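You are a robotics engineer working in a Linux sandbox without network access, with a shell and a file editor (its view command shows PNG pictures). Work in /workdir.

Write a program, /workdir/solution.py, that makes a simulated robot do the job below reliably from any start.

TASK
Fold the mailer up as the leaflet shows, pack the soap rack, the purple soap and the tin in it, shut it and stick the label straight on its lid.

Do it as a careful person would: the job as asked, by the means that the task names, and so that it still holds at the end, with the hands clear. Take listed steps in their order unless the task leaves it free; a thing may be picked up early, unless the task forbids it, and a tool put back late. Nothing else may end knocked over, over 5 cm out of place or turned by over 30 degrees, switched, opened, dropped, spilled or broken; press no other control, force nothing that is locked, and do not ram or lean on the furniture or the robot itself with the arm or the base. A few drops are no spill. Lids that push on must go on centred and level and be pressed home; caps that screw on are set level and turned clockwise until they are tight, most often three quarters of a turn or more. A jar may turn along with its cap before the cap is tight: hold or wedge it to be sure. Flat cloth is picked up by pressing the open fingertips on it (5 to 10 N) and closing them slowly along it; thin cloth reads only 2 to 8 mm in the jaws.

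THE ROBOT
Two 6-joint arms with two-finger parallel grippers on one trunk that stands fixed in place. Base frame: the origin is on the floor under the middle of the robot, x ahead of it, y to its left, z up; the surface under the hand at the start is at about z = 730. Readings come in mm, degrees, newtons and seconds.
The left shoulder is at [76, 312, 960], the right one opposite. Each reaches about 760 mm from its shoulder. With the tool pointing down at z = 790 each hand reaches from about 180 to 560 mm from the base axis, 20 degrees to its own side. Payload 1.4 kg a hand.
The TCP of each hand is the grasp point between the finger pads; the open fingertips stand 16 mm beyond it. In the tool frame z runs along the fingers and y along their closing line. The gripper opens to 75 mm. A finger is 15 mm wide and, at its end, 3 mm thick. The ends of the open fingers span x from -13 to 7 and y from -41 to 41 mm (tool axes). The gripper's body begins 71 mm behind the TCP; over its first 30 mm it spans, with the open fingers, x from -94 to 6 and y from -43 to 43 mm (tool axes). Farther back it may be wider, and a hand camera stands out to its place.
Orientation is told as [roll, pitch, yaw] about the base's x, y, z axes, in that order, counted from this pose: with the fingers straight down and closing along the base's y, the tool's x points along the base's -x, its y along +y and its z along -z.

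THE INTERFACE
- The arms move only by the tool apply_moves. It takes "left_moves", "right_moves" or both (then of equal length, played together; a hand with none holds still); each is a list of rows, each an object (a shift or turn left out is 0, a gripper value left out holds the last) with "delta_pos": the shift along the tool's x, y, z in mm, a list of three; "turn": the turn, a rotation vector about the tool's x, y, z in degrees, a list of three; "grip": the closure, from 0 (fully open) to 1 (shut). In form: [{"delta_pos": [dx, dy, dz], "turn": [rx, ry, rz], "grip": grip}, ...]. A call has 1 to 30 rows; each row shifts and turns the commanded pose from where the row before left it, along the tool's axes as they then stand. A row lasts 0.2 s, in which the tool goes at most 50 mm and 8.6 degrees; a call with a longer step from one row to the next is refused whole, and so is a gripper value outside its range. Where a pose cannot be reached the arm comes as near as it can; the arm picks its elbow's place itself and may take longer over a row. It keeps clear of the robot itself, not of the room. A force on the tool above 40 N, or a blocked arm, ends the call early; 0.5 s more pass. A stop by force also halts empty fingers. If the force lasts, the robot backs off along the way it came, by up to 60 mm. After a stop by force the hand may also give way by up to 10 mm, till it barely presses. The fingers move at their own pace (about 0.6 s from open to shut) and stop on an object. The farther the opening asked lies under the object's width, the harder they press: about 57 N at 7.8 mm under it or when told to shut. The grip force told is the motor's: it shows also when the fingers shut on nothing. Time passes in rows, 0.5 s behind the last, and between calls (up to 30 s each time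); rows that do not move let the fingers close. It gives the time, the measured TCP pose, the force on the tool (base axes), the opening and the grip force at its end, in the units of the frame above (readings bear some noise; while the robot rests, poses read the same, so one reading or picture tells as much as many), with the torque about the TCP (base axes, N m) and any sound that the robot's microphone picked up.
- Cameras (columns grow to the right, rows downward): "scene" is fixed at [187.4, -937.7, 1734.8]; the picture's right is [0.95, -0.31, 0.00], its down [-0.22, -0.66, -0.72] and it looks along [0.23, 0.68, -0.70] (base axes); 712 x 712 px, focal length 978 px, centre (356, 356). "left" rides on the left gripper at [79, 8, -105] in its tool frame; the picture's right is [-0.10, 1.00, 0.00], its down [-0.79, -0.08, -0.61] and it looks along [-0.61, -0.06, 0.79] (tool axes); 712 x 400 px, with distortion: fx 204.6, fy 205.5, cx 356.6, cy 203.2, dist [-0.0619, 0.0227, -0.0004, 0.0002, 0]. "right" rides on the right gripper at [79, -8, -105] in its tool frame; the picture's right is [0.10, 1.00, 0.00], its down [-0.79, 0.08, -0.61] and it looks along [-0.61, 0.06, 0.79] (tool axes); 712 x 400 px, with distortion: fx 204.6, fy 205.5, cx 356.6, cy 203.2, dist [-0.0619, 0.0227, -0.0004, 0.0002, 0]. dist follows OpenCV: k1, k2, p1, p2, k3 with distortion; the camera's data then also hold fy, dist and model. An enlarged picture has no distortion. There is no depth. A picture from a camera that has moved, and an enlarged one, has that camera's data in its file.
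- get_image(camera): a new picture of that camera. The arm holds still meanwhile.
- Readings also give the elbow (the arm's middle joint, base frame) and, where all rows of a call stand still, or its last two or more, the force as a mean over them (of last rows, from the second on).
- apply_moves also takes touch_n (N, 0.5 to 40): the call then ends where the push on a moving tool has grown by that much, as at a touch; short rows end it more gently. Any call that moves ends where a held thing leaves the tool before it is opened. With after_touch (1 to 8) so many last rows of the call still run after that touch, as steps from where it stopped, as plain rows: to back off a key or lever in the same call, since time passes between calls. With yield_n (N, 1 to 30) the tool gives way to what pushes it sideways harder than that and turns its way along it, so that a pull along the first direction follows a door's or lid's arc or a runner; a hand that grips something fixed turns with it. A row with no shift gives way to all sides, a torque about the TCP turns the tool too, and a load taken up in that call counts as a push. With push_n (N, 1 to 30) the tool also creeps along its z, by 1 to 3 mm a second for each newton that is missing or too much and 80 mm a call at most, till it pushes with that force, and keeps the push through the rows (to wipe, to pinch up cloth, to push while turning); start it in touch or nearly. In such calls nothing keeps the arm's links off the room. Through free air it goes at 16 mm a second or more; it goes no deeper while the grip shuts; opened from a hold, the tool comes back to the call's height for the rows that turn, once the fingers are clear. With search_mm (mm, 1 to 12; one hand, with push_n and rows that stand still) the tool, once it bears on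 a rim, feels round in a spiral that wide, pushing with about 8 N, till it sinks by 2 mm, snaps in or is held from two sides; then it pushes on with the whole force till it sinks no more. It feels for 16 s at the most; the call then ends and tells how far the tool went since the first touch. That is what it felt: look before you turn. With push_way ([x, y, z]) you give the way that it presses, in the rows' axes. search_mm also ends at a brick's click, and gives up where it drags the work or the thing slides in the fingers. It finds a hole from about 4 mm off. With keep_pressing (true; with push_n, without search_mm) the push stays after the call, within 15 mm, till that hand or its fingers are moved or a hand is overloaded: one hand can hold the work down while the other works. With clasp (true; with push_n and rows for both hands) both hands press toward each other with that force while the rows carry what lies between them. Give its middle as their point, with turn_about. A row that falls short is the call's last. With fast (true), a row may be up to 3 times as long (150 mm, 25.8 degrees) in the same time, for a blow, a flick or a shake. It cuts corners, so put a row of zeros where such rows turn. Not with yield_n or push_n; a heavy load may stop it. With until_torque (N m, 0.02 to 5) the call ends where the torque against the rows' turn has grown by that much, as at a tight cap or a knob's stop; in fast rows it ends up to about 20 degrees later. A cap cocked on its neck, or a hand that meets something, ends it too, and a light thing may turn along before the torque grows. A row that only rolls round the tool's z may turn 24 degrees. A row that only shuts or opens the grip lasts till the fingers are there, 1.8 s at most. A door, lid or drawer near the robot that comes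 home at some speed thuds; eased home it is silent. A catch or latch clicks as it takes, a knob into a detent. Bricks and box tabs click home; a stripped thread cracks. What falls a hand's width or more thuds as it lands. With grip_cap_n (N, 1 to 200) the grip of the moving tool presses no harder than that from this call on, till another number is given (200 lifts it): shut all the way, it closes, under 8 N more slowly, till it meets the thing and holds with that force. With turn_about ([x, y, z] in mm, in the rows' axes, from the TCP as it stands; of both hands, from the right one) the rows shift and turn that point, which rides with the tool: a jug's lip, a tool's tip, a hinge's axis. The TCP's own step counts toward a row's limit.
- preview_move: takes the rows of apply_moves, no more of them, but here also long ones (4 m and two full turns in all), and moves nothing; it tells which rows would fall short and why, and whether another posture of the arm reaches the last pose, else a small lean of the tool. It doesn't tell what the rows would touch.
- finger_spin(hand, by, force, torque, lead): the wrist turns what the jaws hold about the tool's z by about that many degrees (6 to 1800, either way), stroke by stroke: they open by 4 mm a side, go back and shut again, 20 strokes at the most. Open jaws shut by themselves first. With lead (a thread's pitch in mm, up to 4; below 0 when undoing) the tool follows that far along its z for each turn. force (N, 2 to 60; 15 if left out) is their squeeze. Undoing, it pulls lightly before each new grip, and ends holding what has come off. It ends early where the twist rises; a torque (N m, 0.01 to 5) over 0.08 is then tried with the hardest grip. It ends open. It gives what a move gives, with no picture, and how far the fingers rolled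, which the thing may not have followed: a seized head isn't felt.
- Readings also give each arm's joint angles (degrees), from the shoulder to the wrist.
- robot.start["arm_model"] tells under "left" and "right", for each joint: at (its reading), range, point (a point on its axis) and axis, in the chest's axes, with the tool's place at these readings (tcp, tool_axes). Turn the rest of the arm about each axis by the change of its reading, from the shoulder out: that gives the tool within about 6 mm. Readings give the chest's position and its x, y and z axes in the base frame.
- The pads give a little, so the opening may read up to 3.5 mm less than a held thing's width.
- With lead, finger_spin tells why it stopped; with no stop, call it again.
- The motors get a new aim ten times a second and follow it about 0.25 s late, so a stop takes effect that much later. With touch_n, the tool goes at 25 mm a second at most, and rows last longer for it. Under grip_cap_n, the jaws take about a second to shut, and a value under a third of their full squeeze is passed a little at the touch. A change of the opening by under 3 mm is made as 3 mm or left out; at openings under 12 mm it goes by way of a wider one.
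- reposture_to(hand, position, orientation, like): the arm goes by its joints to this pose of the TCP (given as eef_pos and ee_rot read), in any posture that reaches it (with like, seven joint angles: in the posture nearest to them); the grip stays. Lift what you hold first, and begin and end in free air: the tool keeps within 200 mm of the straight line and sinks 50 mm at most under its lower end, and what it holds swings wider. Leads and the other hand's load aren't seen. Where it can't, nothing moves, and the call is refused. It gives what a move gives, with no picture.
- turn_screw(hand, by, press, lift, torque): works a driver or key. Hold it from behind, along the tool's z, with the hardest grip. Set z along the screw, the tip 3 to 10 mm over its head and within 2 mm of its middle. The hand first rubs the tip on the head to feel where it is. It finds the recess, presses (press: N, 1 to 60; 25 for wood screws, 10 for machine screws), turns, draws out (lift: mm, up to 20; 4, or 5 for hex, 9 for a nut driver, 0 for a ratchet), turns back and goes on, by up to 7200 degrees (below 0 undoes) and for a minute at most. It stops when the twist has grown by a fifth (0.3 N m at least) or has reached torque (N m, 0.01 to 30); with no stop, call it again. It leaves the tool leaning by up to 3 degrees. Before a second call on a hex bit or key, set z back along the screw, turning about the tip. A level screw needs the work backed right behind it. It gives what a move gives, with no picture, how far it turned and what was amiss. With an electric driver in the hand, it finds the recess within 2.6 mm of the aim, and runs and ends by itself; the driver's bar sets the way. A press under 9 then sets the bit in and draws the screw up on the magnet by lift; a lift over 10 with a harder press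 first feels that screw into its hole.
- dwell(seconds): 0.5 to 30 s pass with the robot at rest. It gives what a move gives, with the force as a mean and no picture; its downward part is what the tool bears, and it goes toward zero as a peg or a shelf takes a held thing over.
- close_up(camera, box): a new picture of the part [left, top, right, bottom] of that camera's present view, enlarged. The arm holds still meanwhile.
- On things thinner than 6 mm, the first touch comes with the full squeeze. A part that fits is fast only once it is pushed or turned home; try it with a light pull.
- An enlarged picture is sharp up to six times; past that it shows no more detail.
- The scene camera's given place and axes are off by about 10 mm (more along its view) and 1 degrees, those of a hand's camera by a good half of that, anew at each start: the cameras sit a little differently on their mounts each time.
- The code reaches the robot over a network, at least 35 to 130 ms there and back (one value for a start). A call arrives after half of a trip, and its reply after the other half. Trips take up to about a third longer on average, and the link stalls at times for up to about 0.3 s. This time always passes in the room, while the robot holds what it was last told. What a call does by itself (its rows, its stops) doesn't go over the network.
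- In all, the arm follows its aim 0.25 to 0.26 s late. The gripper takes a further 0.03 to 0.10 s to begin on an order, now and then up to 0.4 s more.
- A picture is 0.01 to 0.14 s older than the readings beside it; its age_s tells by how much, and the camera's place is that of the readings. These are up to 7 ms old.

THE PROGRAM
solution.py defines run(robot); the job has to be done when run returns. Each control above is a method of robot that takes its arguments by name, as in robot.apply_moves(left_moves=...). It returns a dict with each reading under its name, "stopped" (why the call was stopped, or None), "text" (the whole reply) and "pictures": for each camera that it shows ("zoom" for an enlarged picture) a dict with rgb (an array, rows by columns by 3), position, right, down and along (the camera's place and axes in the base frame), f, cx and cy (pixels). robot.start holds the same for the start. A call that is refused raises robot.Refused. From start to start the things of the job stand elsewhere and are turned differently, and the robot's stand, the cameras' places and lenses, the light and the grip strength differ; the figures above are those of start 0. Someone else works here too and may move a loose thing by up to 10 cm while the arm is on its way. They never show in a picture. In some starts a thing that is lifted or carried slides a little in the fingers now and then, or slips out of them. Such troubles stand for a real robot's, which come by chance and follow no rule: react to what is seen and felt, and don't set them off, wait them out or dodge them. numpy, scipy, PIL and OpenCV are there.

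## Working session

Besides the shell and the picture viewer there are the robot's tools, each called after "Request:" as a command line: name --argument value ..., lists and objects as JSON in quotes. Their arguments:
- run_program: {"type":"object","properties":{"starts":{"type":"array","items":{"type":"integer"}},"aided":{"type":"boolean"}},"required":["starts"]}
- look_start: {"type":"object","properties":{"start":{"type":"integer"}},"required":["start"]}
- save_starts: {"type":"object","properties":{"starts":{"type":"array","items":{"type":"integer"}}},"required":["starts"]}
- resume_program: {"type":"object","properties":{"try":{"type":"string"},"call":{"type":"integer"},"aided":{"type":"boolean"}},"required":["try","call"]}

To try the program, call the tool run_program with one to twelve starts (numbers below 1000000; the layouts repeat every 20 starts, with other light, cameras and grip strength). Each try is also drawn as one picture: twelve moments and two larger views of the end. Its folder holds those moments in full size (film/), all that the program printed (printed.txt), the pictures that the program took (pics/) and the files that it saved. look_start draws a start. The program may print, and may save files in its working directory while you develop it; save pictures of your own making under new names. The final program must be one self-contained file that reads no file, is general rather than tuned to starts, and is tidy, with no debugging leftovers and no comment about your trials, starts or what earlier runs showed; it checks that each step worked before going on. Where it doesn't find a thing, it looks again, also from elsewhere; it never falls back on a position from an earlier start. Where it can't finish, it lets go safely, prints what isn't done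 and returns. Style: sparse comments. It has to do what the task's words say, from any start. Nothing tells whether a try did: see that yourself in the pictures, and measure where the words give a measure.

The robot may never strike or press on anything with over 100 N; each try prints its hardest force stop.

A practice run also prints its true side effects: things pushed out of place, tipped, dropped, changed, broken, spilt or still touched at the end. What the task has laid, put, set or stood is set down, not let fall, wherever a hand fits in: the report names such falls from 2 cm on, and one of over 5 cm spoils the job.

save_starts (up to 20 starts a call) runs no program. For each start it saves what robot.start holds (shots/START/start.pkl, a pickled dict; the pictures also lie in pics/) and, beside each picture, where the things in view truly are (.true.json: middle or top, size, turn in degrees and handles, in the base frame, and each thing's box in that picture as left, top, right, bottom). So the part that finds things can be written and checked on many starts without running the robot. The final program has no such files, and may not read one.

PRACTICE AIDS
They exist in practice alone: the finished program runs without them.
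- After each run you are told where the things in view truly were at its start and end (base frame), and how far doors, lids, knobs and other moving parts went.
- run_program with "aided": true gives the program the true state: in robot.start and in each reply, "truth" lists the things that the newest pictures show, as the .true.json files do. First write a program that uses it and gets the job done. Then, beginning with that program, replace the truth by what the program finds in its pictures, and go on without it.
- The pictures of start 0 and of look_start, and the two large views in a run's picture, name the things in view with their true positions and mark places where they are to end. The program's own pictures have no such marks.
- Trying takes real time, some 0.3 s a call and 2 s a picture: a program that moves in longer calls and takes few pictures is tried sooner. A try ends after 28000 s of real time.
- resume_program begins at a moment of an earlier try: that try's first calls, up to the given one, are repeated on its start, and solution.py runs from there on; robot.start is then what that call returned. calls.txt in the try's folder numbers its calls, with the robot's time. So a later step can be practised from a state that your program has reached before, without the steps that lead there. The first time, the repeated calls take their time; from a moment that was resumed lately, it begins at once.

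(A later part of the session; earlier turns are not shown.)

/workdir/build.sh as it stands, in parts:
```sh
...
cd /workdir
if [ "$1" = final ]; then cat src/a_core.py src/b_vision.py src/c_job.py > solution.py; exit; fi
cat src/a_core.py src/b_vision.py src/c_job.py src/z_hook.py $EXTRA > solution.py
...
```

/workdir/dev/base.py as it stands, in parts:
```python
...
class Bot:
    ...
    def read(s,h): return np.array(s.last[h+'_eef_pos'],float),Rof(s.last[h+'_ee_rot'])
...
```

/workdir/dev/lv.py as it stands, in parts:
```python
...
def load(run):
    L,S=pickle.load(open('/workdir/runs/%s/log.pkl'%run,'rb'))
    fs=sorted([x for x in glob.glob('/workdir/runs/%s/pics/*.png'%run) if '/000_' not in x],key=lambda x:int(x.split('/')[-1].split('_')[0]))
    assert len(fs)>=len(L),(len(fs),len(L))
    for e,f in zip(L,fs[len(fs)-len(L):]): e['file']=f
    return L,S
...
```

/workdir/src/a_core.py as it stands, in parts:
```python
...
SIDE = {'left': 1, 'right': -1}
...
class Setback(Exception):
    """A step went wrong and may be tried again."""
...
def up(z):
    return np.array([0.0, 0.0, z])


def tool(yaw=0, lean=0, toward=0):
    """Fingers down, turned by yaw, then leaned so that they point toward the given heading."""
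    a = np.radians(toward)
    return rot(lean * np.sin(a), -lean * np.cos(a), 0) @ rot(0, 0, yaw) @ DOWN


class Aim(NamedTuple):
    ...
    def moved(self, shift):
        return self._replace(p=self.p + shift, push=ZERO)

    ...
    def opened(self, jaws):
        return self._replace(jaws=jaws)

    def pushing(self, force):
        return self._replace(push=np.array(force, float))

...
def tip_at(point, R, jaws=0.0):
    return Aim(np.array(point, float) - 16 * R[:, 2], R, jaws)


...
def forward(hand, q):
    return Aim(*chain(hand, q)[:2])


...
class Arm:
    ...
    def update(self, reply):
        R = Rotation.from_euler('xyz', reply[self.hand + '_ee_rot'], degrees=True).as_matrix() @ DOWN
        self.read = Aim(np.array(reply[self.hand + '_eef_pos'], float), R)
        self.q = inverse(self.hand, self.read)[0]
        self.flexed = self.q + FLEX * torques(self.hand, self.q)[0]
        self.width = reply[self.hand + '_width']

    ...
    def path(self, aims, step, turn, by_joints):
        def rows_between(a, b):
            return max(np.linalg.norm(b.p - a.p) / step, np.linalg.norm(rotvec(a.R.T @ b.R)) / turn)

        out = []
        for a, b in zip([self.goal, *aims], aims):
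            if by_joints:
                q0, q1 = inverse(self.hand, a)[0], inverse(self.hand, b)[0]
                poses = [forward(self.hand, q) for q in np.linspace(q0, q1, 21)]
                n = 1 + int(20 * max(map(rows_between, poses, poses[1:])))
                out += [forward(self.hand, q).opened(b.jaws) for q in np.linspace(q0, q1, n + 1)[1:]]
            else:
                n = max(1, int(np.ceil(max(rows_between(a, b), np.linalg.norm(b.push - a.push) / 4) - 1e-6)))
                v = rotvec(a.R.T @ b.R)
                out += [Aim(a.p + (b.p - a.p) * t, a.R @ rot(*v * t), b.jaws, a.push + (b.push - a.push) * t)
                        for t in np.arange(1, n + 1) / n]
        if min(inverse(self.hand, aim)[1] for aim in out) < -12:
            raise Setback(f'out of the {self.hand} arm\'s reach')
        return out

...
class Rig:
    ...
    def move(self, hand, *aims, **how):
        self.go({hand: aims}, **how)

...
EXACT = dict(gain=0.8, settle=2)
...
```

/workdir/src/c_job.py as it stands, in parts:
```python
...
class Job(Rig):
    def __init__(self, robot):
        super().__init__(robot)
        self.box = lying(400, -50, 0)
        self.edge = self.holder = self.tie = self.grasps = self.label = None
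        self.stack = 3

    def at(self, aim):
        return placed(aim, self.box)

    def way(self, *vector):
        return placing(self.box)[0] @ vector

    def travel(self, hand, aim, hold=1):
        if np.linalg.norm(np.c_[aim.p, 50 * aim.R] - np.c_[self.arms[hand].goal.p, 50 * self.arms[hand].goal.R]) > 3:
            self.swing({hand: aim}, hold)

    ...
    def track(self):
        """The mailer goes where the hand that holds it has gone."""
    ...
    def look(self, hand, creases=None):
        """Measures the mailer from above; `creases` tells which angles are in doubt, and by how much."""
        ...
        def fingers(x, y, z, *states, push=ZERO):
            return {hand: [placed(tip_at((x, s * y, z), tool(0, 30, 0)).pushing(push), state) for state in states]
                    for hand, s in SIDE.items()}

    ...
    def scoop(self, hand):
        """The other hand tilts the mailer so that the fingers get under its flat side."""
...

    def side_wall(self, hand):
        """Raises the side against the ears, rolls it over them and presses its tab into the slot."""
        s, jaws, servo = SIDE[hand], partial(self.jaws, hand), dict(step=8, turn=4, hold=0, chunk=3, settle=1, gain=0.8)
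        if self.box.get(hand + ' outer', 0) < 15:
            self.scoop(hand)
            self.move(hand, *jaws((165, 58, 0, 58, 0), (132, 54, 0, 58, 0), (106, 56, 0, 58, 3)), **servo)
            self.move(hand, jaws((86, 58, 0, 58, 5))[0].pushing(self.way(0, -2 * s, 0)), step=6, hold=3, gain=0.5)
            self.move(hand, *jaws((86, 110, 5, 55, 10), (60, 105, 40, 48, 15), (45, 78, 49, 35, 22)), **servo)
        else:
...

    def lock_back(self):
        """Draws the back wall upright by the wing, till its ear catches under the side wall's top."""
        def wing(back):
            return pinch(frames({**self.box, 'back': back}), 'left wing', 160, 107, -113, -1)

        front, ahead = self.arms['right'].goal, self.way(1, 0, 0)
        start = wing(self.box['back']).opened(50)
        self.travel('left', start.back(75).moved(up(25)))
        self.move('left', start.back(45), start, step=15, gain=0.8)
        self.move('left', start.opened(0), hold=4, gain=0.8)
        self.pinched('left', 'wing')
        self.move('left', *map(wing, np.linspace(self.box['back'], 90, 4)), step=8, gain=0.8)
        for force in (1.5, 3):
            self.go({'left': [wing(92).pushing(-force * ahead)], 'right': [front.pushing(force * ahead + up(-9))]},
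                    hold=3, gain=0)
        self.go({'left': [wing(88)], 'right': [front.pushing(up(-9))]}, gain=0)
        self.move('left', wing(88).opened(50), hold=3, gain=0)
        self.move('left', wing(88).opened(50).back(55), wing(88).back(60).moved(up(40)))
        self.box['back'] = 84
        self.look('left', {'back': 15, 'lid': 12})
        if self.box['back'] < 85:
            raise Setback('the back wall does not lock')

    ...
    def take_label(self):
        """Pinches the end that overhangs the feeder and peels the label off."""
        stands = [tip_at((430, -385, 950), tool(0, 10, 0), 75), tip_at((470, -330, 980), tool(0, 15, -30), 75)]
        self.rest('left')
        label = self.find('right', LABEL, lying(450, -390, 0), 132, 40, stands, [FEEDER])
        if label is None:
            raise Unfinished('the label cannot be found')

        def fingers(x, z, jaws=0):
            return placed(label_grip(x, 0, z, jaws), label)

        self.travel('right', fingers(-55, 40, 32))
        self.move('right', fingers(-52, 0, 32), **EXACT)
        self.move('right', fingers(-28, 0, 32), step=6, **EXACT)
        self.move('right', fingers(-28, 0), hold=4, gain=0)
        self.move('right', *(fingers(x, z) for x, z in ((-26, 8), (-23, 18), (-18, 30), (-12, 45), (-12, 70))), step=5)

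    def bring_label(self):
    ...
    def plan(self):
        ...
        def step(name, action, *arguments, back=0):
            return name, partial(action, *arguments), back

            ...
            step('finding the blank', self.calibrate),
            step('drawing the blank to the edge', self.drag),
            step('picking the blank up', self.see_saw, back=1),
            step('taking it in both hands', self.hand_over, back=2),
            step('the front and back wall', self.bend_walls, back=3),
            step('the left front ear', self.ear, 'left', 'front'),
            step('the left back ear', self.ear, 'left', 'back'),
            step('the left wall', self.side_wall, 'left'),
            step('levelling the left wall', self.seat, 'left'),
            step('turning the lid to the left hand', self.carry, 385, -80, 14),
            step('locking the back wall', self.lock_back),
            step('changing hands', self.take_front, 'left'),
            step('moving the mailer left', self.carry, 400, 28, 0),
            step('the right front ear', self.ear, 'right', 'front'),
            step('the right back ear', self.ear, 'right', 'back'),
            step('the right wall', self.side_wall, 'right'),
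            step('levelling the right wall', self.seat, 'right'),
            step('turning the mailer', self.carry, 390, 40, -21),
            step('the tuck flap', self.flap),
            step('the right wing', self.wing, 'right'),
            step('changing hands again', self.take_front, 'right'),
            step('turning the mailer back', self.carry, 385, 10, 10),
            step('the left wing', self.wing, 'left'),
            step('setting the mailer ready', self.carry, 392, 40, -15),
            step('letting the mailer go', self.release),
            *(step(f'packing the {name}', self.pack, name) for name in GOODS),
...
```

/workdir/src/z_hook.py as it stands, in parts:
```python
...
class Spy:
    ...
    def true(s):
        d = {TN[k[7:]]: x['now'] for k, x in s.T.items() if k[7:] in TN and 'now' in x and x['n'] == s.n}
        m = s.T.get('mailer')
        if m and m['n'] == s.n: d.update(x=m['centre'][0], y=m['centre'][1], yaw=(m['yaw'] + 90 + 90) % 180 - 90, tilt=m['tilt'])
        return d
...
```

```bash
cd /workdir && grep -E '^(25)\.' runs/077_start9/trace.txt | cut -c1-200; grep -E '^(28)\.' runs/077_start9/trace.txt | head -5 | cut -c1-200; cat dev/fake.py; cat dev/q9.py
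```

```text
25.379 find:801 385,42,-13 t0 TF83 L-30 l@[-16 218 183] e[1 3 3] w74.7 f[-7 1 -3] soa[90. 260. 20.] y21 t0
25.382 pack:1159 385,42,-13 t0 TF83 L-30 l@[84 255 85] e[0 2 0] w69.9 f[-9 -2 -1] soa[90. 260. 20.] y21 t0
25.383 pack:1160 385,42,-13 t0 L-30 l@[82 255 35] e[-3 1 -2] w69.9 f[0 -1 2] soa[90. 260. 20.] y21 t0
25.384 pack:1160 385,42,-13 t0 L-30 l@[84 254 36] e[0 1 -1] w69.9 f[-1 -1 -3] soa[90. 260. 20.] y21 t0
25.386 pack:1162 385,42,-13 t0 L-30 l@[86 255 15] e[1 1 0] w69.9 f[1 0 2] soa[90. 260. 20.] y21 t0
25.387 pack:1163 385,42,-13 t0 L-30 l@[85 253 16] e[0 0 1] w49.6 f[-7 -2 1] soa[88. 259. 20.] y20 t0
25.388 pack:1169 385,42,-13 t0 TF83 L-30 l@[86 256 79] e[1 3 4] w49.6 f[0 -1 -3] soa[88. 263. 82.] y20 t1
25.389 pack:1170 385,42,-13 t0 TF83 L-30 l@[-27 152 113] e[-2 2 0] w49.6 f[6 0 -1] soa[-26. 157. 116.] y0 t2
25.390 pack:1171 386,42,-13 t2 TF83 L-30 RW93 l@[5 -1 94] e[0 -1 1] w49.6 f[-6 3 0] soa[3. 3. 96.] y-1 t1
25.392 pack:1177 386,42,-13 t6 L-30 l@[1 1 78] e[-4 1 -3] w49.6 f[-1 -1 2] soa[-0. 5. 80.] y-1 t2
25.393 pack:1177 386,42,-13 t6 L-30 l@[6 -1 81] e[1 -1 0] w49.6 f[-1 -1 -4] soa[4. 4. 83.] y0 t1
25.394 pack:1178 386,42,-13 t0 L-30 l@[5 -1 51] e[-1 -1 1] w49.6 f[0 -2 3] soa[3. 5. 53.] y0 t1
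25.395 pack:1178 386,42,-13 t0 l@[8 2 16] e[0 2 -3] w49.6 f[-1 0 2] soa[6. 8. 18.] y0 t2
25.396 pack:1178 389,41,-13 t0 l@[10 -1 13] e[1 -1 0] w49.6 f[1 -1 4] soa[6. 5. 14.] y0 t1
25.397 pack:1178 389,41,-13 t0 l@[11 0 12] e[2 0 0] w49.6 f[-2 1 3] soa[6. 5. 14.] y0 t1
25.398 pack:1178 389,41,-13 t0 l@[8 1 12] e[-1 1 0] w49.6 f[-1 2 -1] soa[4. 7. 13.] y0 t1
25.399 pack:1179 389,41,-13 t0 l@[11 0 9] e[2 0 4] w49.6 f[0 0 4] soa[7. 7. 11.] y0 t0
25.400 pack:1180 389,41,-13 t0 l@[11 0 9] e[1 0 3] w56.6 f[2 -2 -3] soa[7. 6. 11.] y0 t0
25.401 pack:1181 390,40,-13 t0 TF76 L-30 RW93 l@[-29 1 112] e[1 1 -1] w56.6 f[5 -3 -1] soa[6. 6. 11.] y0 t0
25.402 look:774 390,40,-13 t0 TF76 L-30 RW93 l@[-27 89 227] e[3 -1 2] w0.0 f[-1 0 -4] soa[6. 6. 11.] y0 t0
28.452 shut:1192 390,40,-13 t0 TF71 L-30 RW93 l@[95 110 196] e[-3 -1 -1] w72.2 f[-8 0 -2]
28.453 shut:1194 395,23,-23 t0 TF77 L-31 RW92 l@[92 -2 194] e[-3 -2 0] w72.2 f[8 -1 0]
28.454 shut:1194 395,23,-23 t0 TF76 L-32 RW92 l@[96 0 194] e[1 0 0] w72.2 f[-3 0 1]
28.455 shut:1198 395,23,-23 t0 TF75 L-30 RW92 l@[82 2 171] e[-2 1 -12] w72.2 f[6 -1 -1]
28.456 shut:1198 395,23,-23 t0 TF75 L-30 RW92 l@[71 5 155] e[1 5 -10] w72.2 f[-8 1 -1]
"""kinematic dry run: reach, body, table, hands gap and card clearance of each go()"""
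import sys,json,types
old={}; exec(open('/workdir/dev/ld.py').read(),old)
for f in ('a_core','b_vision','c_job'): exec(open('/workdir/src/%s.py'%f).read())
np.set_printoptions(suppress=True,linewidth=200,precision=1)
N={'front':'FW','back':'BW','lid':'L','flap':'TF','base':'base'}
N.update({a+' '+b:A+B for a,A in (('left','L'),('right','R')) for b,B in (('front ear','FE'),('back ear','BE'),('outer','OW'),('top','WT'),('inner','IW'),('wing','LW'))})
def truth(s):
    T={}
    for c in ['scene','right','left']:
        for t in json.load(open(f'/workdir/shots/{s}/pics/000_{c}.true.json'))['things']: T[t['name']]=t
    return T
OBST=[]
for k in range(20):
    T=truth(k)
    for nm in ('soap rack','purple soap','tin'): t=T[nm]; OBST.append(('BOARD',np.array(t['centre']),rot(0,0,t['yaw']+90),np.array(t['size'])/2))
    OBST.append(('BOARD',np.array([*T['tin']['centre'][:2],736]),rot(0,0,T['tin']['yaw']+100),np.array([130,60,6])))
    t=T['label']; M=rot(0,0,t['yaw']+90); OBST+=[('FEED',np.array([*t['centre'][:2],775]),M,np.array([40,32,31])),('FEED',np.array([*t['centre'][:2],755])+M@[35,0,0],M,np.array([55,50,25]))]
class Fake(Job):
    def __init__(s,n,verbose):
        import pickle
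        st=pickle.load(open(f'/workdir/shots/{n}/start.pkl','rb')); s.T=truth(n); s.verbose=verbose; s.rows=0; s.calls=0; s.worst={}
        super().__init__(types.SimpleNamespace(start=st)); s.lay=n
        for a in s.arms.values(): s.put(a,a.goal)
    def put(s,a,aim):
        a.goal=aim; a.flexed=a.q=inverse(a.hand,aim)[0]; a.width=aim.jaws
    def go(s,ways,step=25,turn=6,hold=1,by_joints=False,**k):
        P={h:s.arms[h].path(w,step,turn,by_joints) for h,w in ways.items()}; n=max(map(len,P.values())); s.rows+=n+hold+3
        m=b=z=z2=g=999; cl={}; ob={}; F={N[k]:v for k,v in frames(s.box).items()}
        for i in range(n):
            for h,p in P.items():
                a=p[min(i,len(p)-1)]; s.put(s.arms[h],a); c=old['chk'](h,a.p,a.R,a.jaws); m,b,z,z2=min(m,c[0]),min(b,c[1]),min(z,c[2]),min(z2,c[3])
                Pt,rad=old['hand_pts'](h,a.p,a.R,a.jaws)
                low=(Pt[:,2]-rad<835)&(np.abs(Pt[:,1]+70)+rad>230); Pt,rad=Pt[low],rad[low]
                for nm,c,M,half in OBST if len(Pt) else ():
                    d=(np.linalg.norm(np.maximum(0,np.abs((Pt-c)@M)-half),axis=1)-rad).min()
                    if d<20: ob[nm]=min(ob.get(nm,99),round(d))
                if h!=s.holder and (by_joints or s.verbose>1):
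                    for k,v in old['clear'](h,a.p,a.R,a.jaws,F,15).items(): cl[k]=min(cl.get(k,99),v)
            L,R=s.arms['left'],s.arms['right']; g=min(g,old['gap'](L.q,R.q,L.width,R.width)[0])
        f=sys._getframe(1)
        while f.f_code.co_name in ("move","travel","rest","swing"): f=f.f_back
        bad=ob or m<4 or b<5 or g<25 or z2<15 or (by_joints and (cl or z<25))
        if bad or s.verbose>2: print(s.lay,'%s:%d'%(f.f_code.co_name,f.f_lineno),''.join(h[0] for h in P),'J'*by_joints,'n%d m%.0f b%.0f z%.0f,%.0f g%.0f'%(n,m,b,z,z2,g),cl,ob)
    def anchor(s,*a): pass
    def wait(s,t): s.rows+=t*5
    def view(s,*a,**k): return types.SimpleNamespace(hand=a[0],pose=lambda e:(0,0))
    def pinched(s,*a): pass
    def holds(s,*a): pass
    def still_there(s, *a): return True
    def measure(s,v,state,c): return {'flap':0,'lid':0,'back':0,'left wing':0,'right wing':0,**state,**{k:80 for k in c if 'ear' in k},**({'back':88} if state.get('back')==84 else {}),**({'lid':90,'flap':90} if state.get("lid")==75 else {"lid":52,"flap":111} if state.get("lid")==48 else {})},1
    def find(s,hand,thing,guess,span,turn,stands,heights):
        for a in stands[:1]: s.travel(hand,a)
        t=s.T['label' if thing is LABEL else [k for k in GOODS if GOODS[k][0] is thing][0]]
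        return {**guess,**lying(*t['centre'][:2],t['yaw']+90*(thing is LABEL) if turn else 0,heights[0])}
    def calibrate(s):
        m=s.T['mailer']; s.box=lying(*m['centre'][:2],m['yaw']+90); s.edge=(273,0); s.rest(*SIDE)
        for hand,stands in VIEWS.items():
            for st in stands: s.travel(hand,tip_at(st[:3],tool(*st[3:])))
            s.rest(hand)
    def side_wall(s,h):
        s.__class__.clicks=property(lambda s:s.rows,lambda s,v:None); super().side_wall(h)
search=refine=lambda v,t,state,*a:state
quality=lambda *a:1
lid_ajar=lambda *a:None
if __name__=='__main__':
    for n in map(int,sys.argv[3:]):
        J=Fake(n,int(sys.argv[1])); plan=J.plan()
        for i,(name,step,_) in enumerate(plan):
            if i not in eval(sys.argv[2]):
                J.verbose,v=0,J.verbose; o=sys.stdout; sys.stdout=open('/dev/null','w')
                if i<max(eval(sys.argv[2])): step()
                sys.stdout=o; J.verbose=v; continue
            try: step()
            except Setback as e: print(n,name,'SETBACK',e)
        print(n,'time',J.rows*.2)
import sys; sys.argv=sys.argv[:1]
exec(open('/workdir/dev/fake.py').read().split("if __name__")[0])
import os
J=Fake(1,0); plan=J.plan()
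for i,(name,step,_) in enumerate(plan[:21]):
    o=sys.stdout
    if i not in (11,20,5,6,13,14): sys.stdout=open(os.devnull,'w')
    J.verbose=3 if i in (11,20) else 2 if i in (5,6,13,14) else 0
    if i in (7,15):
        sys.stdout=o; J.verbose=3; J.box[('left' if i==7 else 'right')+' outer']=40
    step(); sys.stdout=o
```

```bash
cd /workdir && for s in 15 7 3 10 13; do echo == $s; grep -E '^(30)\.' runs/077_start$s/trace.txt | grep take_la | sed -E 's/ [0-9]+,[0-9]+,-?[0-9]+ t0.* r@/ r@/' | cut -c1-150; done; grep -h CLICK runs/077_start*/trace.txt | cut -d. -f1 | sort | uniq -c; python3 - <<'P'
import json
for t in json.load(open('/workdir/shots/15/pics/000_scene.true.json'))['things']:
    if 'mailer:' not in t['name'] and 'mailer ' not in t['name']: print(t)
P
```

```text
== 15
30.485 take_la:1234 378,36,-16 t0 LI87 L91 l@[-157 250 219] e[-2 -1 -1] w0.0 f[6 0 1] lab[190. -389. 76.] y16 t0
30.489 take_la:1242 r@[134 -415 113] e[-2 -2 -2] w31.8 f[3 -1 -3] lab[190. -389. 76.] y16 t0
30.490 take_la:1243 r@[134 -415 73] e[-5 -2 -2] w31.8 f[0 0 5] lab[190. -389. 76.] y16 t0
30.491 take_la:1243 r@[147 -411 80] e[7 2 4] w31.8 f[-3 1 1] lab[190. -389. 76.] y16 t0
30.492 take_la:1243 r@[132 -413 71] e[-8 0 -4] w31.8 f[1 -1 -1] lab[190. -389. 76.] y16 t0
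30.493 take_la:1244 r@[170 -407 80] e[7 -1 4] w31.8 f[-5 -2 4] lab[190. -389. 76.] y16 t0
30.494 take_la:1244 r@[160 -406 73] e[-2 0 -2] w31.8 f[2 -1 -2] lab[190. -389. 76.] y16 t0
30.495 take_la:1244 r@[165 -404 75] e[3 1 0] w31.8 f[-1 -2 -3] lab[190. -389. 76.] y16 t0
30.496 take_la:1245 r@[167 -405 86] e[4 1 10] w0.1 f[-1 0 4] lab[190. -389. 81.] y16 t8 STOP
30.505 take_la:1234 378,36,-16 t0 LI87 L91 RT95 l@[-152 253 219] e[2 2 -1] w0.0 f[4 -1 2] lab[190. -389. 75.] y16 t1
30.509 take_la:1242 r@[133 -416 108] e[-3 -3 -7] w32.2 f[5 -2 -4] lab[190. -389. 75.] y16 t1
30.511 take_la:1243 r@[132 -416 71] e[-6 -3 -4] w32.2 f[0 0 4] lab[190. -389. 75.] y16 t1
30.512 take_la:1243 r@[146 -411 81] e[6 1 5] w32.2 f[-2 -2 5] lab[190. -389. 75.] y16 t1
30.513 take_la:1243 r@[139 -412 75] e[0 1 0] w32.2 f[1 -1 -1] lab[190. -389. 75.] y16 t1
30.514 take_la:1244 r@[166 -404 78] e[4 2 3] w32.2 f[-4 0 4] lab[190. -389. 75.] y16 t1
30.515 take_la:1244 r@[159 -405 72] e[-3 1 -3] w32.2 f[0 1 4] lab[190. -389. 75.] y16 t1
30.516 take_la:1244 r@[166 -405 77] e[3 1 2] w32.2 f[1 0 -4] lab[190. -389. 75.] y16 t1
30.517 take_la:1245 r@[167 -407 87] e[4 -1 11] w0.1 f[2 2 -1] lab[195. -388. 82.] y16 t0
30.518 take_la:1246 r@[180 -403 146] e[2 -1 0] w0.1 f[0 0 -6] lab[202. -387. 123.] y15 t41
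== 7
30.522 take_la:1234 388,40,-19 t0 LI87 LT93 RT94 l@[-180 241 222] e[-4 1 2] w0.0 f[6 0 2] lab[201. -391. 76.] y21 t0
30.526 take_la:1242 r@[151 -418 110] e[-1 0 -5] w32.6 f[3 -2 -2] lab[201. -391. 76.] y21 t0
30.527 take_la:1243 r@[148 -417 68] e[-6 0 -7] w32.6 f[0 -1 4] lab[201. -391. 76.] y21 t0
30.528 take_la:1243 r@[165 -414 85] e[10 2 9] w32.6 f[0 1 -2] lab[201. -391. 76.] y21 t0
30.529 take_la:1243 r@[151 -415 75] e[-3 1 0] w32.6 f[0 1 4] lab[201. -391. 76.] y21 t0
30.530 take_la:1244 r@[181 -411 76] e[5 -3 0] w32.6 f[-3 1 3] lab[201. -391. 76.] y21 t0
30.531 take_la:1244 r@[173 -410 70] e[-4 -2 -5] w32.6 f[2 -2 -5] lab[201. -391. 76.] y21 t0
30.532 take_la:1244 r@[179 -409 76] e[3 -1 1] w32.6 f[0 0 -5] lab[201. -391. 76.] y21 t0
30.533 take_la:1245 r@[181 -408 85] e[3 0 10] w0.4 f[2 -2 6] lab[203. -389. 83.] y21 t0
30.534 take_la:1246 r@[194 -404 145] e[2 -1 0] w0.4 f[-1 -1 -5] lab[212. -387. 127.] y21 t41
== 3
30.480 take_la:1234 393,43,-12 t0 LI87 LT92 L91 RT94 l@[-152 261 223] e[-2 -2 3] w0.0 f[4 0 2] lab[132. -413. 76.] y8 t0
30.484 take_la:1242 r@[67 -433 108] e[-5 -2 -7] w32.3 f[5 -2 -3] lab[132. -413. 76.] y8 t0
30.486 take_la:1243 r@[69 -430 70] e[-6 0 -5] w32.3 f[2 -2 0] lab[132. -413. 76.] y8 t0
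30.487 take_la:1243 r@[81 -429 81] e[6 1 5] w32.3 f[-2 2 -4] lab[132. -413. 76.] y8 t0
30.488 take_la:1243 r@[71 -430 74] e[-4 -1 -1] w32.3 f[2 0 5] lab[132. -413. 76.] y8 t0
30.489 take_la:1244 r@[103 -428 78] e[4 -1 3] w32.3 f[-3 2 3] lab[132. -413. 76.] y8 t0
30.490 take_la:1244 r@[96 -428 74] e[-3 -1 -2] w32.3 f[1 -2 0] lab[132. -413. 76.] y8 t0
30.491 take_la:1244 r@[100 -426 75] e[1 1 0] w32.3 f[-2 -2 -3] lab[132. -413. 76.] y8 t0
30.492 take_la:1245 r@[105 -425 85] e[6 2 10] w0.1 f[-2 1 3] lab[136. -410. 83.] y8 t0
30.493 take_la:1246 r@[116 -424 144] e[1 1 -1] w0.1 f[0 0 -5] lab[141. -410. 123.] y9 t42
== 10
30.542 take_la:1234 401,43,-13 t0 LI86 LT94 RT95 l@[-167 252 222] e[1 -1 2] w0.0 f[5 0 1] lab[148. -410. 76.] y13 t0
30.546 take_la:1242 r@[94 -431 109] e[-3 -2 -6] w32.2 f[4 -3 -3] lab[148. -410. 76.] y13 t0
30.547 take_la:1243 r@[95 -430 72] e[-5 -2 -3] w32.2 f[0 -2 4] lab[148. -410. 76.] y13 t0
30.548 take_la:1243 r@[108 -427 81] e[7 1 5] w32.2 f[-2 0 5] lab[148. -410. 76.] y13 t0
30.549 take_la:1243 r@[96 -428 73] e[-4 0 -2] w32.2 f[0 0 3] lab[148. -410. 76.] y13 t0
30.550 take_la:1244 r@[129 -424 79] e[5 -1 4] w32.2 f[-4 -2 3] lab[148. -410. 76.] y13 t0
30.551 take_la:1244 r@[118 -423 71] e[-5 0 -4] w32.2 f[0 -1 1] lab[148. -410. 76.] y13 t0
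30.552 take_la:1244 r@[128 -421 77] e[4 1 2] w32.2 f[-2 -1 2] lab[148. -410. 76.] y13 t0
30.553 take_la:1245 r@[128 -424 86] e[4 -1 10] w0.2 f[0 1 6] lab[150. -410. 83.] y13 t0
30.554 take_la:1246 r@[142 -420 146] e[2 -1 1] w0.2 f[0 0 -5] lab[158. -409. 127.] y13 t42
== 13
30.488 take_la:1234 363,48,-13 t0 LI87 LT92 L91 l@[-142 258 222] e[-2 0 2] w0.0 f[4 0 2] lab[169. -420. 76.] y21 t0
30.492 take_la:1242 r@[111 -445 112] e[-2 2 -3] w32.3 f[4 -2 -3] lab[169. -420. 76.] y21 t0
30.493 take_la:1243 r@[109 -445 70] e[-6 1 -5] w32.3 f[0 -1 4] lab[169. -420. 76.] y21 t0
30.494 take_la:1243 r@[123 -446 81] e[7 -1 5] w32.3 f[-1 2 4] lab[169. -420. 76.] y21 t0
30.495 take_la:1243 r@[114 -444 76] e[-2 2 0] w32.3 f[3 2 -5] lab[169. -420. 76.] y21 t0
30.496 take_la:1244 r@[143 -440 81] e[5 -3 5] w32.3 f[-4 -1 2] lab[169. -420. 76.] y21 t0
30.497 take_la:1244 r@[134 -438 73] e[-4 -1 -3] w32.3 f[-1 -1 3] lab[169. -420. 76.] y21 t0
30.498 take_la:1244 r@[143 -437 78] e[5 0 2] w32.3 f[-2 0 5] lab[169. -420. 76.] y21 t0
30.499 take_la:1245 r@[140 -437 82] e[2 1 6] w0.3 f[1 -1 0] lab[163. -419. 85.] y21 t30
30.500 take_la:1246 r@[157 -433 148] e[4 -1 3] w0.3 f[-1 -1 -5] lab[179. -416. 131.] y21 t41
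      8 15
      8 7
{'name': 'mailer', 'centre': [451.0, -86.0, 731.0], 'size': [166.0, 91.0, 3.0], 'yaw': -121.0, 'tilt': 0, 'foot_top_z': [730.0, 733.0], 'box': [320, 374, 392, 420]}
{'name': 'soap rack', 'centre': [550.0, 240.0, 750.0], 'size': [76.0, 50.0, 16.0], 'yaw': -97.0, 'tilt': 0, 'foot_top_z': [742.0, 758.0], 'box': [211, 445, 253, 478]}
{'name': 'purple soap', 'centre': [380.0, 253.0, 750.0], 'size': [68.0, 46.0, 17.0], 'yaw': -90.0, 'tilt': 0, 'foot_top_z': [742.0, 759.0], 'box': [281, 477, 317, 511]}
{'name': 'tin', 'centre': [465.0, 246.0, 750.0], 'size': [50.0, 50.0, 17.0], 'yaw': -104.0, 'tilt': 0, 'foot_top_z': [742.0, 759.0], 'box': [253, 466, 277, 489]}
{'name': 'label', 'centre': [453.0, -390.0, 806.0], 'size': [60.0, 75.0, 0.0], 'yaw': -90.0, 'tilt': 0, 'foot_top_z': [805.0, 806.0], 'box': [415, 297, 429, 310]}
{'name': 'order board', 'centre': [465.0, 246.0, 736.0], 'size': [120.0, 260.0, 12.0], 'yaw': -94.0, 'tilt': 0, 'foot_top_z': [730.0, 742.0], 'box': [198, 442, 335, 527]}
{'name': 'label feeder', 'centre': [490.0, -390.0, 767.0], 'size': [100.0, 100.0, 75.0], 'yaw': -90.0, 'tilt': 0, 'foot_top_z': [730.0, 805.0], 'box': [387, 309, 423, 322]}
```

```bash
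cd /workdir && cp -r src src_077 && python3 - <<'P'
import re
p='src/a_core.py'; s=open(p).read()
s=s.replace("""                out += [forward(self.hand, q).opened(b.jaws) for q in np.linspace(q0, q1, n + 1)[1:]]
""","""                out += [forward(self.hand, q0 + (q1 - q0) * t).opened(b.jaws if t > 0.6 else a.jaws)
                        for t in np.arange(1, n + 1) / n]
""")
open(p,'w').write(s)
p='src/c_job.py'; s=open(p).read()
a=s.index("    def side_wall(self, hand):"); b=s.index("    def lock_back(self):")
s=s[:a]+'''    def roll(self, hand):
        """Raises the side against the ears, rolls it over them and presses its tab into the slot."""
        s, jaws = SIDE[hand], partial(self.jaws, hand)
        servo = dict(step=8, turn=4, hold=0, chunk=3, settle=1, gain=0.8)
        if self.box.get(hand + ' outer', 0) < 15:
            self.scoop(hand)
            self.move(hand, *jaws((165, 58, 0, 58, 0), (132, 54, 0, 58, 0), (106, 56, 0, 58, 3)), **servo)
            self.move(hand, jaws((86, 58, 0, 58, 5))[0].pushing(self.way(0, -2 * s, 0)), step=6, hold=3, gain=0.5)
            self.move(hand, *jaws((86, 110, 5, 55, 10), (60, 105, 40, 48, 15), (45, 78, 49, 35, 22)), **servo)
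        else:
            self.travel(hand, *jaws((150, 150, 70, 45, 10)))
            self.move(hand, *jaws((145, 68, 70, 45, 10)), step=15, gain=0.8)
            self.move(hand, *jaws((95, 72, 70, 45, 10), (72, 91, 70, 45, 10), (51, 99, 70, 45, 15), (40, 91, 60, 40, 20),
                                  (45, 78, 49, 35, 22)), **servo)
        self.move(hand, *jaws((46, 60, 44, 25, 25)), **servo)
        self.move(hand, *jaws((44, 48, 44, 12, 24), (42, 34, 45, 6, 22), (42, 23, 45, 2, 22)), step=6, turn=4, gain=0.8)
        self.move(hand, *jaws((53, 22, 33, 0, 22), (63, 22, 23, 0, 22)), step=5, hold=0, gain=0.8)
        for squeeze, push in ((4, 22), (3, 28)):
            self.move(hand, *jaws((72, 22, 13, 0, 22)), step=5, hold=2, gain=0.8)
            shut = jaws((75, 22, 9.5, 0, 22))[0].opened(0)
            self.move(hand, shut, hold=5, gain=0.8, grip_cap_n=squeeze)
            self.move(hand, shut.pushing(up(-push)), hold=2, gain=0.8)
            self.move(hand, shut)
            self.move(hand, *jaws((70, 22, 20, 0, 22)), hold=2, grip_cap_n=200)
            if self.latched(hand):
                break
        self.move(hand, *jaws((70, 95, 20, 0, 22)))

    def seat(self, hand):
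        """Presses the top of a side wall level."""
        self.track()
        top = self.at(tip_at((0, SIDE[hand] * 60, 68.5), tool(SIDE[hand] * 70, 36, -90 * SIDE[hand])))
        self.travel(hand, top.moved(up(35)))
        self.move(hand, top.moved(up(10)), **EXACT)
        self.move(hand, top, top.pushing(up(-10)), step=5, hold=2, gain=0)
        self.move(hand, top, top.moved(up(30)), step=10)

    def latched(self, hand):
        return self.clicks > self.clicks_before.setdefault(hand, self.clicks)

    def side_wall(self, hand):
        outer, top, inner = (f'{hand} {name}' for name in ('outer', 'top', 'inner'))
        if not self.latched(hand):
            if self.setbacks[self.step]:
                self.box.update({outer: 45, top: 45, inner: 45})
                self.look(hand, {outer: 45, top: 54, inner: 54})
            self.roll(hand)
        self.seat(hand)
        if not self.latched(hand):
            raise Setback(f'the tab of the {hand} wall has not clicked home')
        self.box.update(dict.fromkeys((outer, top, inner, hand + ' front ear', hand + ' back ear'), 90))
        self.look(hand, {'back': 15})

'''+s[b:]
s=s.replace("            step('levelling the left wall', self.seat, 'left'),\n","").replace("            step('levelling the right wall', self.seat, 'right'),\n","")
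s=s.replace("        self.stack = 3\n","        self.stack, self.clicks_before, self.setbacks, self.step = 3, {}, Counter(), None\n")
s=s.replace("""        self.move('right', fingers(-28, 0), hold=4, gain=0)
        self.move('right', *(fingers(x, z) for x, z in ((-26, 8), (-23, 18), (-18, 30), (-12, 45), (-12, 70))), step=5)
""","""        self.move('right', fingers(-27, 4, 16), hold=2, gain=0)
        self.move('right', fingers(-26, 8), hold=4, gain=0)
        self.move('right', *(fingers(x, z) for x, z in ((-23, 18), (-18, 30), (-12, 45), (-12, 70))), step=5)
""")
open(p,'w').write(s)
P
grep -n "^28\.\|^29\." runs/077_start3/trace.txt | cut -d: -f2- | sed -E 's/ (LI|LT|RT|RI|RW|LW)[0-9]+//g' | cut -c1-130 | tail -22; for s in 7 13 15; do echo == $s;  grep "^28\.\|^29\." runs/077_start$s/trace.txt | sed -E 's/ (LI|LT|RT|RI|RW|LW)[0-9]+//g' | cut -c1-130 | grep -v withdra | tail -n +13 | head -20; done
```

```text
28.454 shut:1198 407,41,-13 t0 TF120 L10 l@[13 2 130] e[3 2 3] w43.5 f[7 -1 1]
28.455 shut:1198 407,41,-13 t0 TF120 L28 l@[-2 1 115] e[-1 1 3] w43.5 f[6 0 2]
28.456 shut:1198 406,41,-13 t0 TF124 L38 l@[-6 0 104] e[-2 0 5] w42.7 f[3 1 2]
28.457 shut:1198 406,41,-13 t0 TF128 L45 l@[-9 0 98] e[-3 0 5] w40.0 f[4 2 2]
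28.458 shut:1198 406,40,-13 t0 TF130 L51 l@[-9 -1 90] e[-2 -1 5] w40.6 f[0 3 7]
28.459 shut:1201 407,40,-13 t0 TF134 L55 l@[-6 -2 85] e[6 -2 4] w40.7 f[-5 2 8]
28.460 shut:1201 407,40,-13 t0 TF135 L56 l@[-5 -2 84] e[8 -2 7] w40.7 f[-6 2 8]
28.461 shut:1201 407,39,-13 t0 TF122 L57 l@[-9 -3 83] e[13 -2 5] w52.2 f[-3 0 7]
28.462 shut:1201 395,43,-11 t0 TF107 L66 l@[-28 -1 79] e[4 -1 2] w66.4 f[6 0 2]
28.463 shut:1201 394,44,-12 t0 TF100 L78 l@[-31 -2 73] e[3 -2 1] w66.2 f[2 1 12]
28.464 shut:1201 393,44,-12 t0 L92 l@[-33 -1 66] e[3 -1 -1] w66.5 f[2 1 13]
28.466 shut:1203 393,44,-12 t0 L91 l@[-37 -1 149] e[0 -1 3] w66.2 f[0 0 -3]
28.467 look:774 393,44,-12 t0 L91 l@[-30 89 226] e[0 -1 1] w0.0 f[0 1 -2]
29.469 press_l:1216 393,44,-12 t0 L91 l@[-25 2 160] e[-2 1 -2] w0.0 f[0 1 2]
29.470 press_l:1217 393,44,-12 t0 L91 l@[-24 0 114] e[-1 0 0] w0.0 f[2 1 3]
29.471 press_l:1219 393,44,-12 t0 L91 l@[-23 -1 93] e[0 -1 0] w0.0 f[1 0 2]
29.472 press_l:1219 393,44,-12 t0 L91 l@[-28 2 80] e[-3 1 -7] w0.0 f[1 0 2]
29.473 press_l:1219 393,44,-12 t0 L91 l@[-33 6 72] e[-8 5 -10] w0.0 f[0 0 2]
29.474 press_l:1219 393,44,-12 t0 L92 l@[-34 7 69] e[-8 6 -7] w0.0 f[1 0 6]
29.475 press_l:1219 393,44,-12 t0 L92 l@[-34 8 68] e[-8 7 -3] w0.0 f[2 0 12]
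29.477 press_l:1221 393,43,-12 t0 L91 l@[-26 -1 144] e[0 -1 -1] w0.0 f[0 0 -4]
29.478 look:774 393,43,-12 t0 L91 l@[-26 88 230] e[4 -2 5] w0.0 f[2 -1 -2]
== 7
28.477 shut:1198 391,41,-16 t0 TF128 L45 l@[-6 0 97] e[-1 0 4] w41.1 f[5 2 2]
28.478 shut:1198 390,41,-16 t0 TF132 L51 l@[-7 0 89] e[1 0 4] w41.8 f[3 1 4]
28.479 shut:1201 390,41,-16 t0 TF134 L52 l@[-6 0 86] e[6 0 5] w41.4 f[-5 2 7]
28.480 shut:1201 390,41,-16 t0 TF136 L57 l@[-6 -1 84] e[8 -1 7] w41.4 f[-4 1 8]
28.481 shut:1201 389,41,-16 t0 TF125 L57 l@[-9 -1 83] e[13 -1 6] w50.3 f[-4 1 7]
28.482 shut:1201 376,45,-16 t0 TF110 L58 l@[-28 -1 81] e[4 -1 4] w66.6 f[6 -1 3]
28.483 shut:1201 375,45,-16 t0 TF104 L72 l@[-31 -1 75] e[4 -1 3] w66.6 f[3 0 13]
28.484 shut:1201 375,45,-16 t0 TF104 L72 l@[-32 -1 74] e[5 -1 7] w66.6 f[2 3 18]
28.486 shut:1203 373,46,-16 t0 TF111 L54 l@[-38 0 147] e[-1 0 0] w66.2 f[0 0 -4]
28.487 look:774 373,46,-16 t0 TF111 L54 l@[-32 90 223] e[-2 0 -2] w0.0 f[0 2 -4]
29.489 press_l:1216 373,46,-16 t0 TF111 L54 l@[-29 1 146] e[-3 1 0] w0.0 f[0 2 2]
29.490 press_l:1217 377,44,-17 t0 TF110 L54 l@[-31 0 97] e[-5 0 -2] w0.0 f[-2 0 2]
29.491 press_l:1217 380,43,-17 t0 TF111 L53 l@[-27 1 97] e[-2 1 -1] w0.0 f[3 -1 0]
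29.492 press_l:1217 381,42,-17 t0 TF111 L53 l@[-27 0 98] e[-1 0 -1] w0.0 f[4 -2 -1]
29.493 press_l:1219 388,40,-19 t0 TF110 L53 l@[-25 -1 78] e[1 -1 1] w0.0 f[1 0 3]
29.494 press_l:1219 388,40,-19 t0 TF110 L53 l@[-27 2 71] e[-2 2 -4] w0.0 f[0 0 4]
29.495 press_l:1219 388,40,-19 t0 TF110 L53 l@[-28 3 71] e[-2 2 -3] w0.0 f[2 0 6]
29.496 press_l:1219 388,40,-19 t0 TF110 L53 l@[-27 3 71] e[-1 3 -2] w0.0 f[1 0 8]
29.497 press_l:1219 388,40,-19 t0 TF110 L53 l@[-28 4 70] e[-2 4 0] w0.0 f[0 -1 12]
29.499 press_l:1221 388,40,-19 t0 TF110 L53 l@[-28 -1 144] e[-2 -1 -1] w0.0 f[0 2 -3]
== 13
28.464 shut:1198 380,45,-14 t0 TF129 L50 l@[-8 0 89] e[0 0 4] w41.1 f[1 2 5]
28.465 shut:1201 380,44,-14 t0 TF134 L54 l@[-4 0 84] e[7 0 3] w41.1 f[-4 2 7]
28.466 shut:1201 380,44,-14 t0 TF136 L54 l@[-3 -1 84] e[11 -1 6] w41.1 f[-3 1 7]
28.467 shut:1201 381,44,-14 t0 TF125 L54 l@[-6 -1 83] e[16 -1 6] w50.3 f[-2 1 5]
28.468 shut:1201 367,47,-14 t0 TF110 L56 l@[-26 -2 81] e[6 -2 4] w66.6 f[6 -1 3]
28.469 shut:1201 363,48,-13 t0 L90 l@[-35 -1 67] e[-1 -1 -4] w66.3 f[2 -1 8]
28.470 shut:1201 363,48,-13 t0 L92 l@[-36 0 65] e[1 0 -1] w66.3 f[1 2 14]
28.472 shut:1203 363,48,-13 t0 L91 l@[-36 0 149] e[1 1 2] w66.3 f[0 -1 -4]
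28.473 look:774 363,48,-13 t0 L91 l@[-30 90 227] e[0 0 2] w0.0 f[1 1 -3]
29.475 press_l:1216 363,48,-13 t0 L91 l@[-26 3 148] e[-1 3 0] w0.0 f[0 1 2]
29.476 press_l:1217 363,48,-13 t0 L91 l@[-28 2 99] e[-2 2 -1] w0.0 f[1 1 3]
29.477 press_l:1217 363,48,-13 t0 L91 l@[-23 0 101] e[2 0 1] w0.0 f[-4 3 1]
29.478 press_l:1217 363,48,-13 t0 L91 l@[-26 0 98] e[0 0 -2] w0.0 f[6 -2 0]
29.479 press_l:1219 363,48,-13 t0 L91 l@[-25 -1 79] e[1 0 1] w0.0 f[1 1 2]
29.480 press_l:1219 363,48,-13 t0 L91 l@[-27 3 72] e[-1 3 -4] w0.0 f[0 0 3]
29.481 press_l:1219 363,48,-13 t0 L91 l@[-30 5 68] e[-3 4 -6] w0.0 f[0 0 3]
29.482 press_l:1219 363,48,-13 t0 L92 l@[-29 5 68] e[-3 5 -5] w0.0 f[1 1 6]
29.483 press_l:1219 363,48,-13 t0 L92 l@[-29 6 67] e[-3 5 -3] w0.0 f[1 1 12]
29.485 press_l:1221 363,48,-13 t0 L91 l@[-26 2 146] e[0 2 0] w0.0 f[0 2 -4]
29.486 look:774 363,48,-13 t0 L91 l@[-29 89 226] e[1 -1 1] w0.0 f[-1 -1 -3]
== 15
28.460 shut:1198 390,33,-16 t0 TF131 L43 l@[-6 0 97] e[0 0 5] w40.0 f[6 1 3]
28.461 shut:1198 390,33,-16 t0 TF134 L50 l@[-6 0 90] e[1 0 5] w40.5 f[5 1 2]
28.462 shut:1201 391,33,-17 t0 TF136 L52 l@[-5 -1 86] e[6 -1 5] w40.6 f[-5 3 9]
28.463 shut:1201 391,33,-18 t0 TF137 L54 l@[-4 -2 85] e[10 -2 7] w40.6 f[-4 2 8]
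28.464 shut:1201 392,32,-18 t0 TF124 L54 l@[-7 -2 83] e[15 -2 5] w52.4 f[-2 -1 8]
28.465 shut:1201 376,38,-16 t0 TF109 L61 l@[-29 0 80] e[3 0 3] w67.3 f[6 -2 4]
28.466 shut:1201 376,38,-16 t0 TF101 L77 l@[-32 -1 73] e[2 -1 1] w67.2 f[2 1 12]
28.467 shut:1201 376,38,-16 t0 TF101 L77 l@[-34 0 72] e[3 0 5] w67.2 f[5 1 16]
28.469 shut:1203 375,38,-16 t0 TF109 L62 l@[-38 0 147] e[-1 1 0] w67.0 f[0 -1 -4]
28.470 look:774 375,38,-16 t0 TF109 L62 l@[-32 90 225] e[-2 0 1] w0.0 f[2 0 -4]
29.472 press_l:1216 375,38,-16 t0 TF109 L62 l@[-29 3 144] e[-3 2 -3] w0.0 f[-1 1 2]
29.473 press_l:1217 378,36,-16 t0 TF104 L72 l@[-31 1 97] e[-5 1 -1] w0.0 f[-1 1 4]
29.474 press_l:1217 378,36,-16 t0 TF106 L70 l@[-23 0 99] e[2 0 0] w0.0 f[-4 4 0]
29.475 press_l:1217 378,36,-16 t0 TF106 L69 l@[-22 0 100] e[4 0 1] w0.0 f[-1 2 0]
29.476 press_l:1219 378,36,-16 t0 TF95 L84 l@[-26 0 79] e[-1 0 2] w0.0 f[1 0 5]
29.477 press_l:1219 378,36,-16 t0 L90 l@[-27 0 72] e[-1 0 -3] w0.0 f[2 0 4]
29.478 press_l:1219 378,36,-16 t0 L92 l@[-29 2 69] e[-3 1 -5] w0.0 f[3 0 6]
29.479 press_l:1219 378,36,-16 t0 L92 l@[-29 3 68] e[-3 3 -4] w0.0 f[1 -1 7]
29.480 press_l:1219 378,36,-16 t0 L92 l@[-29 2 68] e[-3 2 -3] w0.0 f[2 0 11]
29.482 press_l:1221 378,36,-16 t0 L91 l@[-27 1 144] e[-1 1 -2] w0.0 f[0 1 -3]
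```

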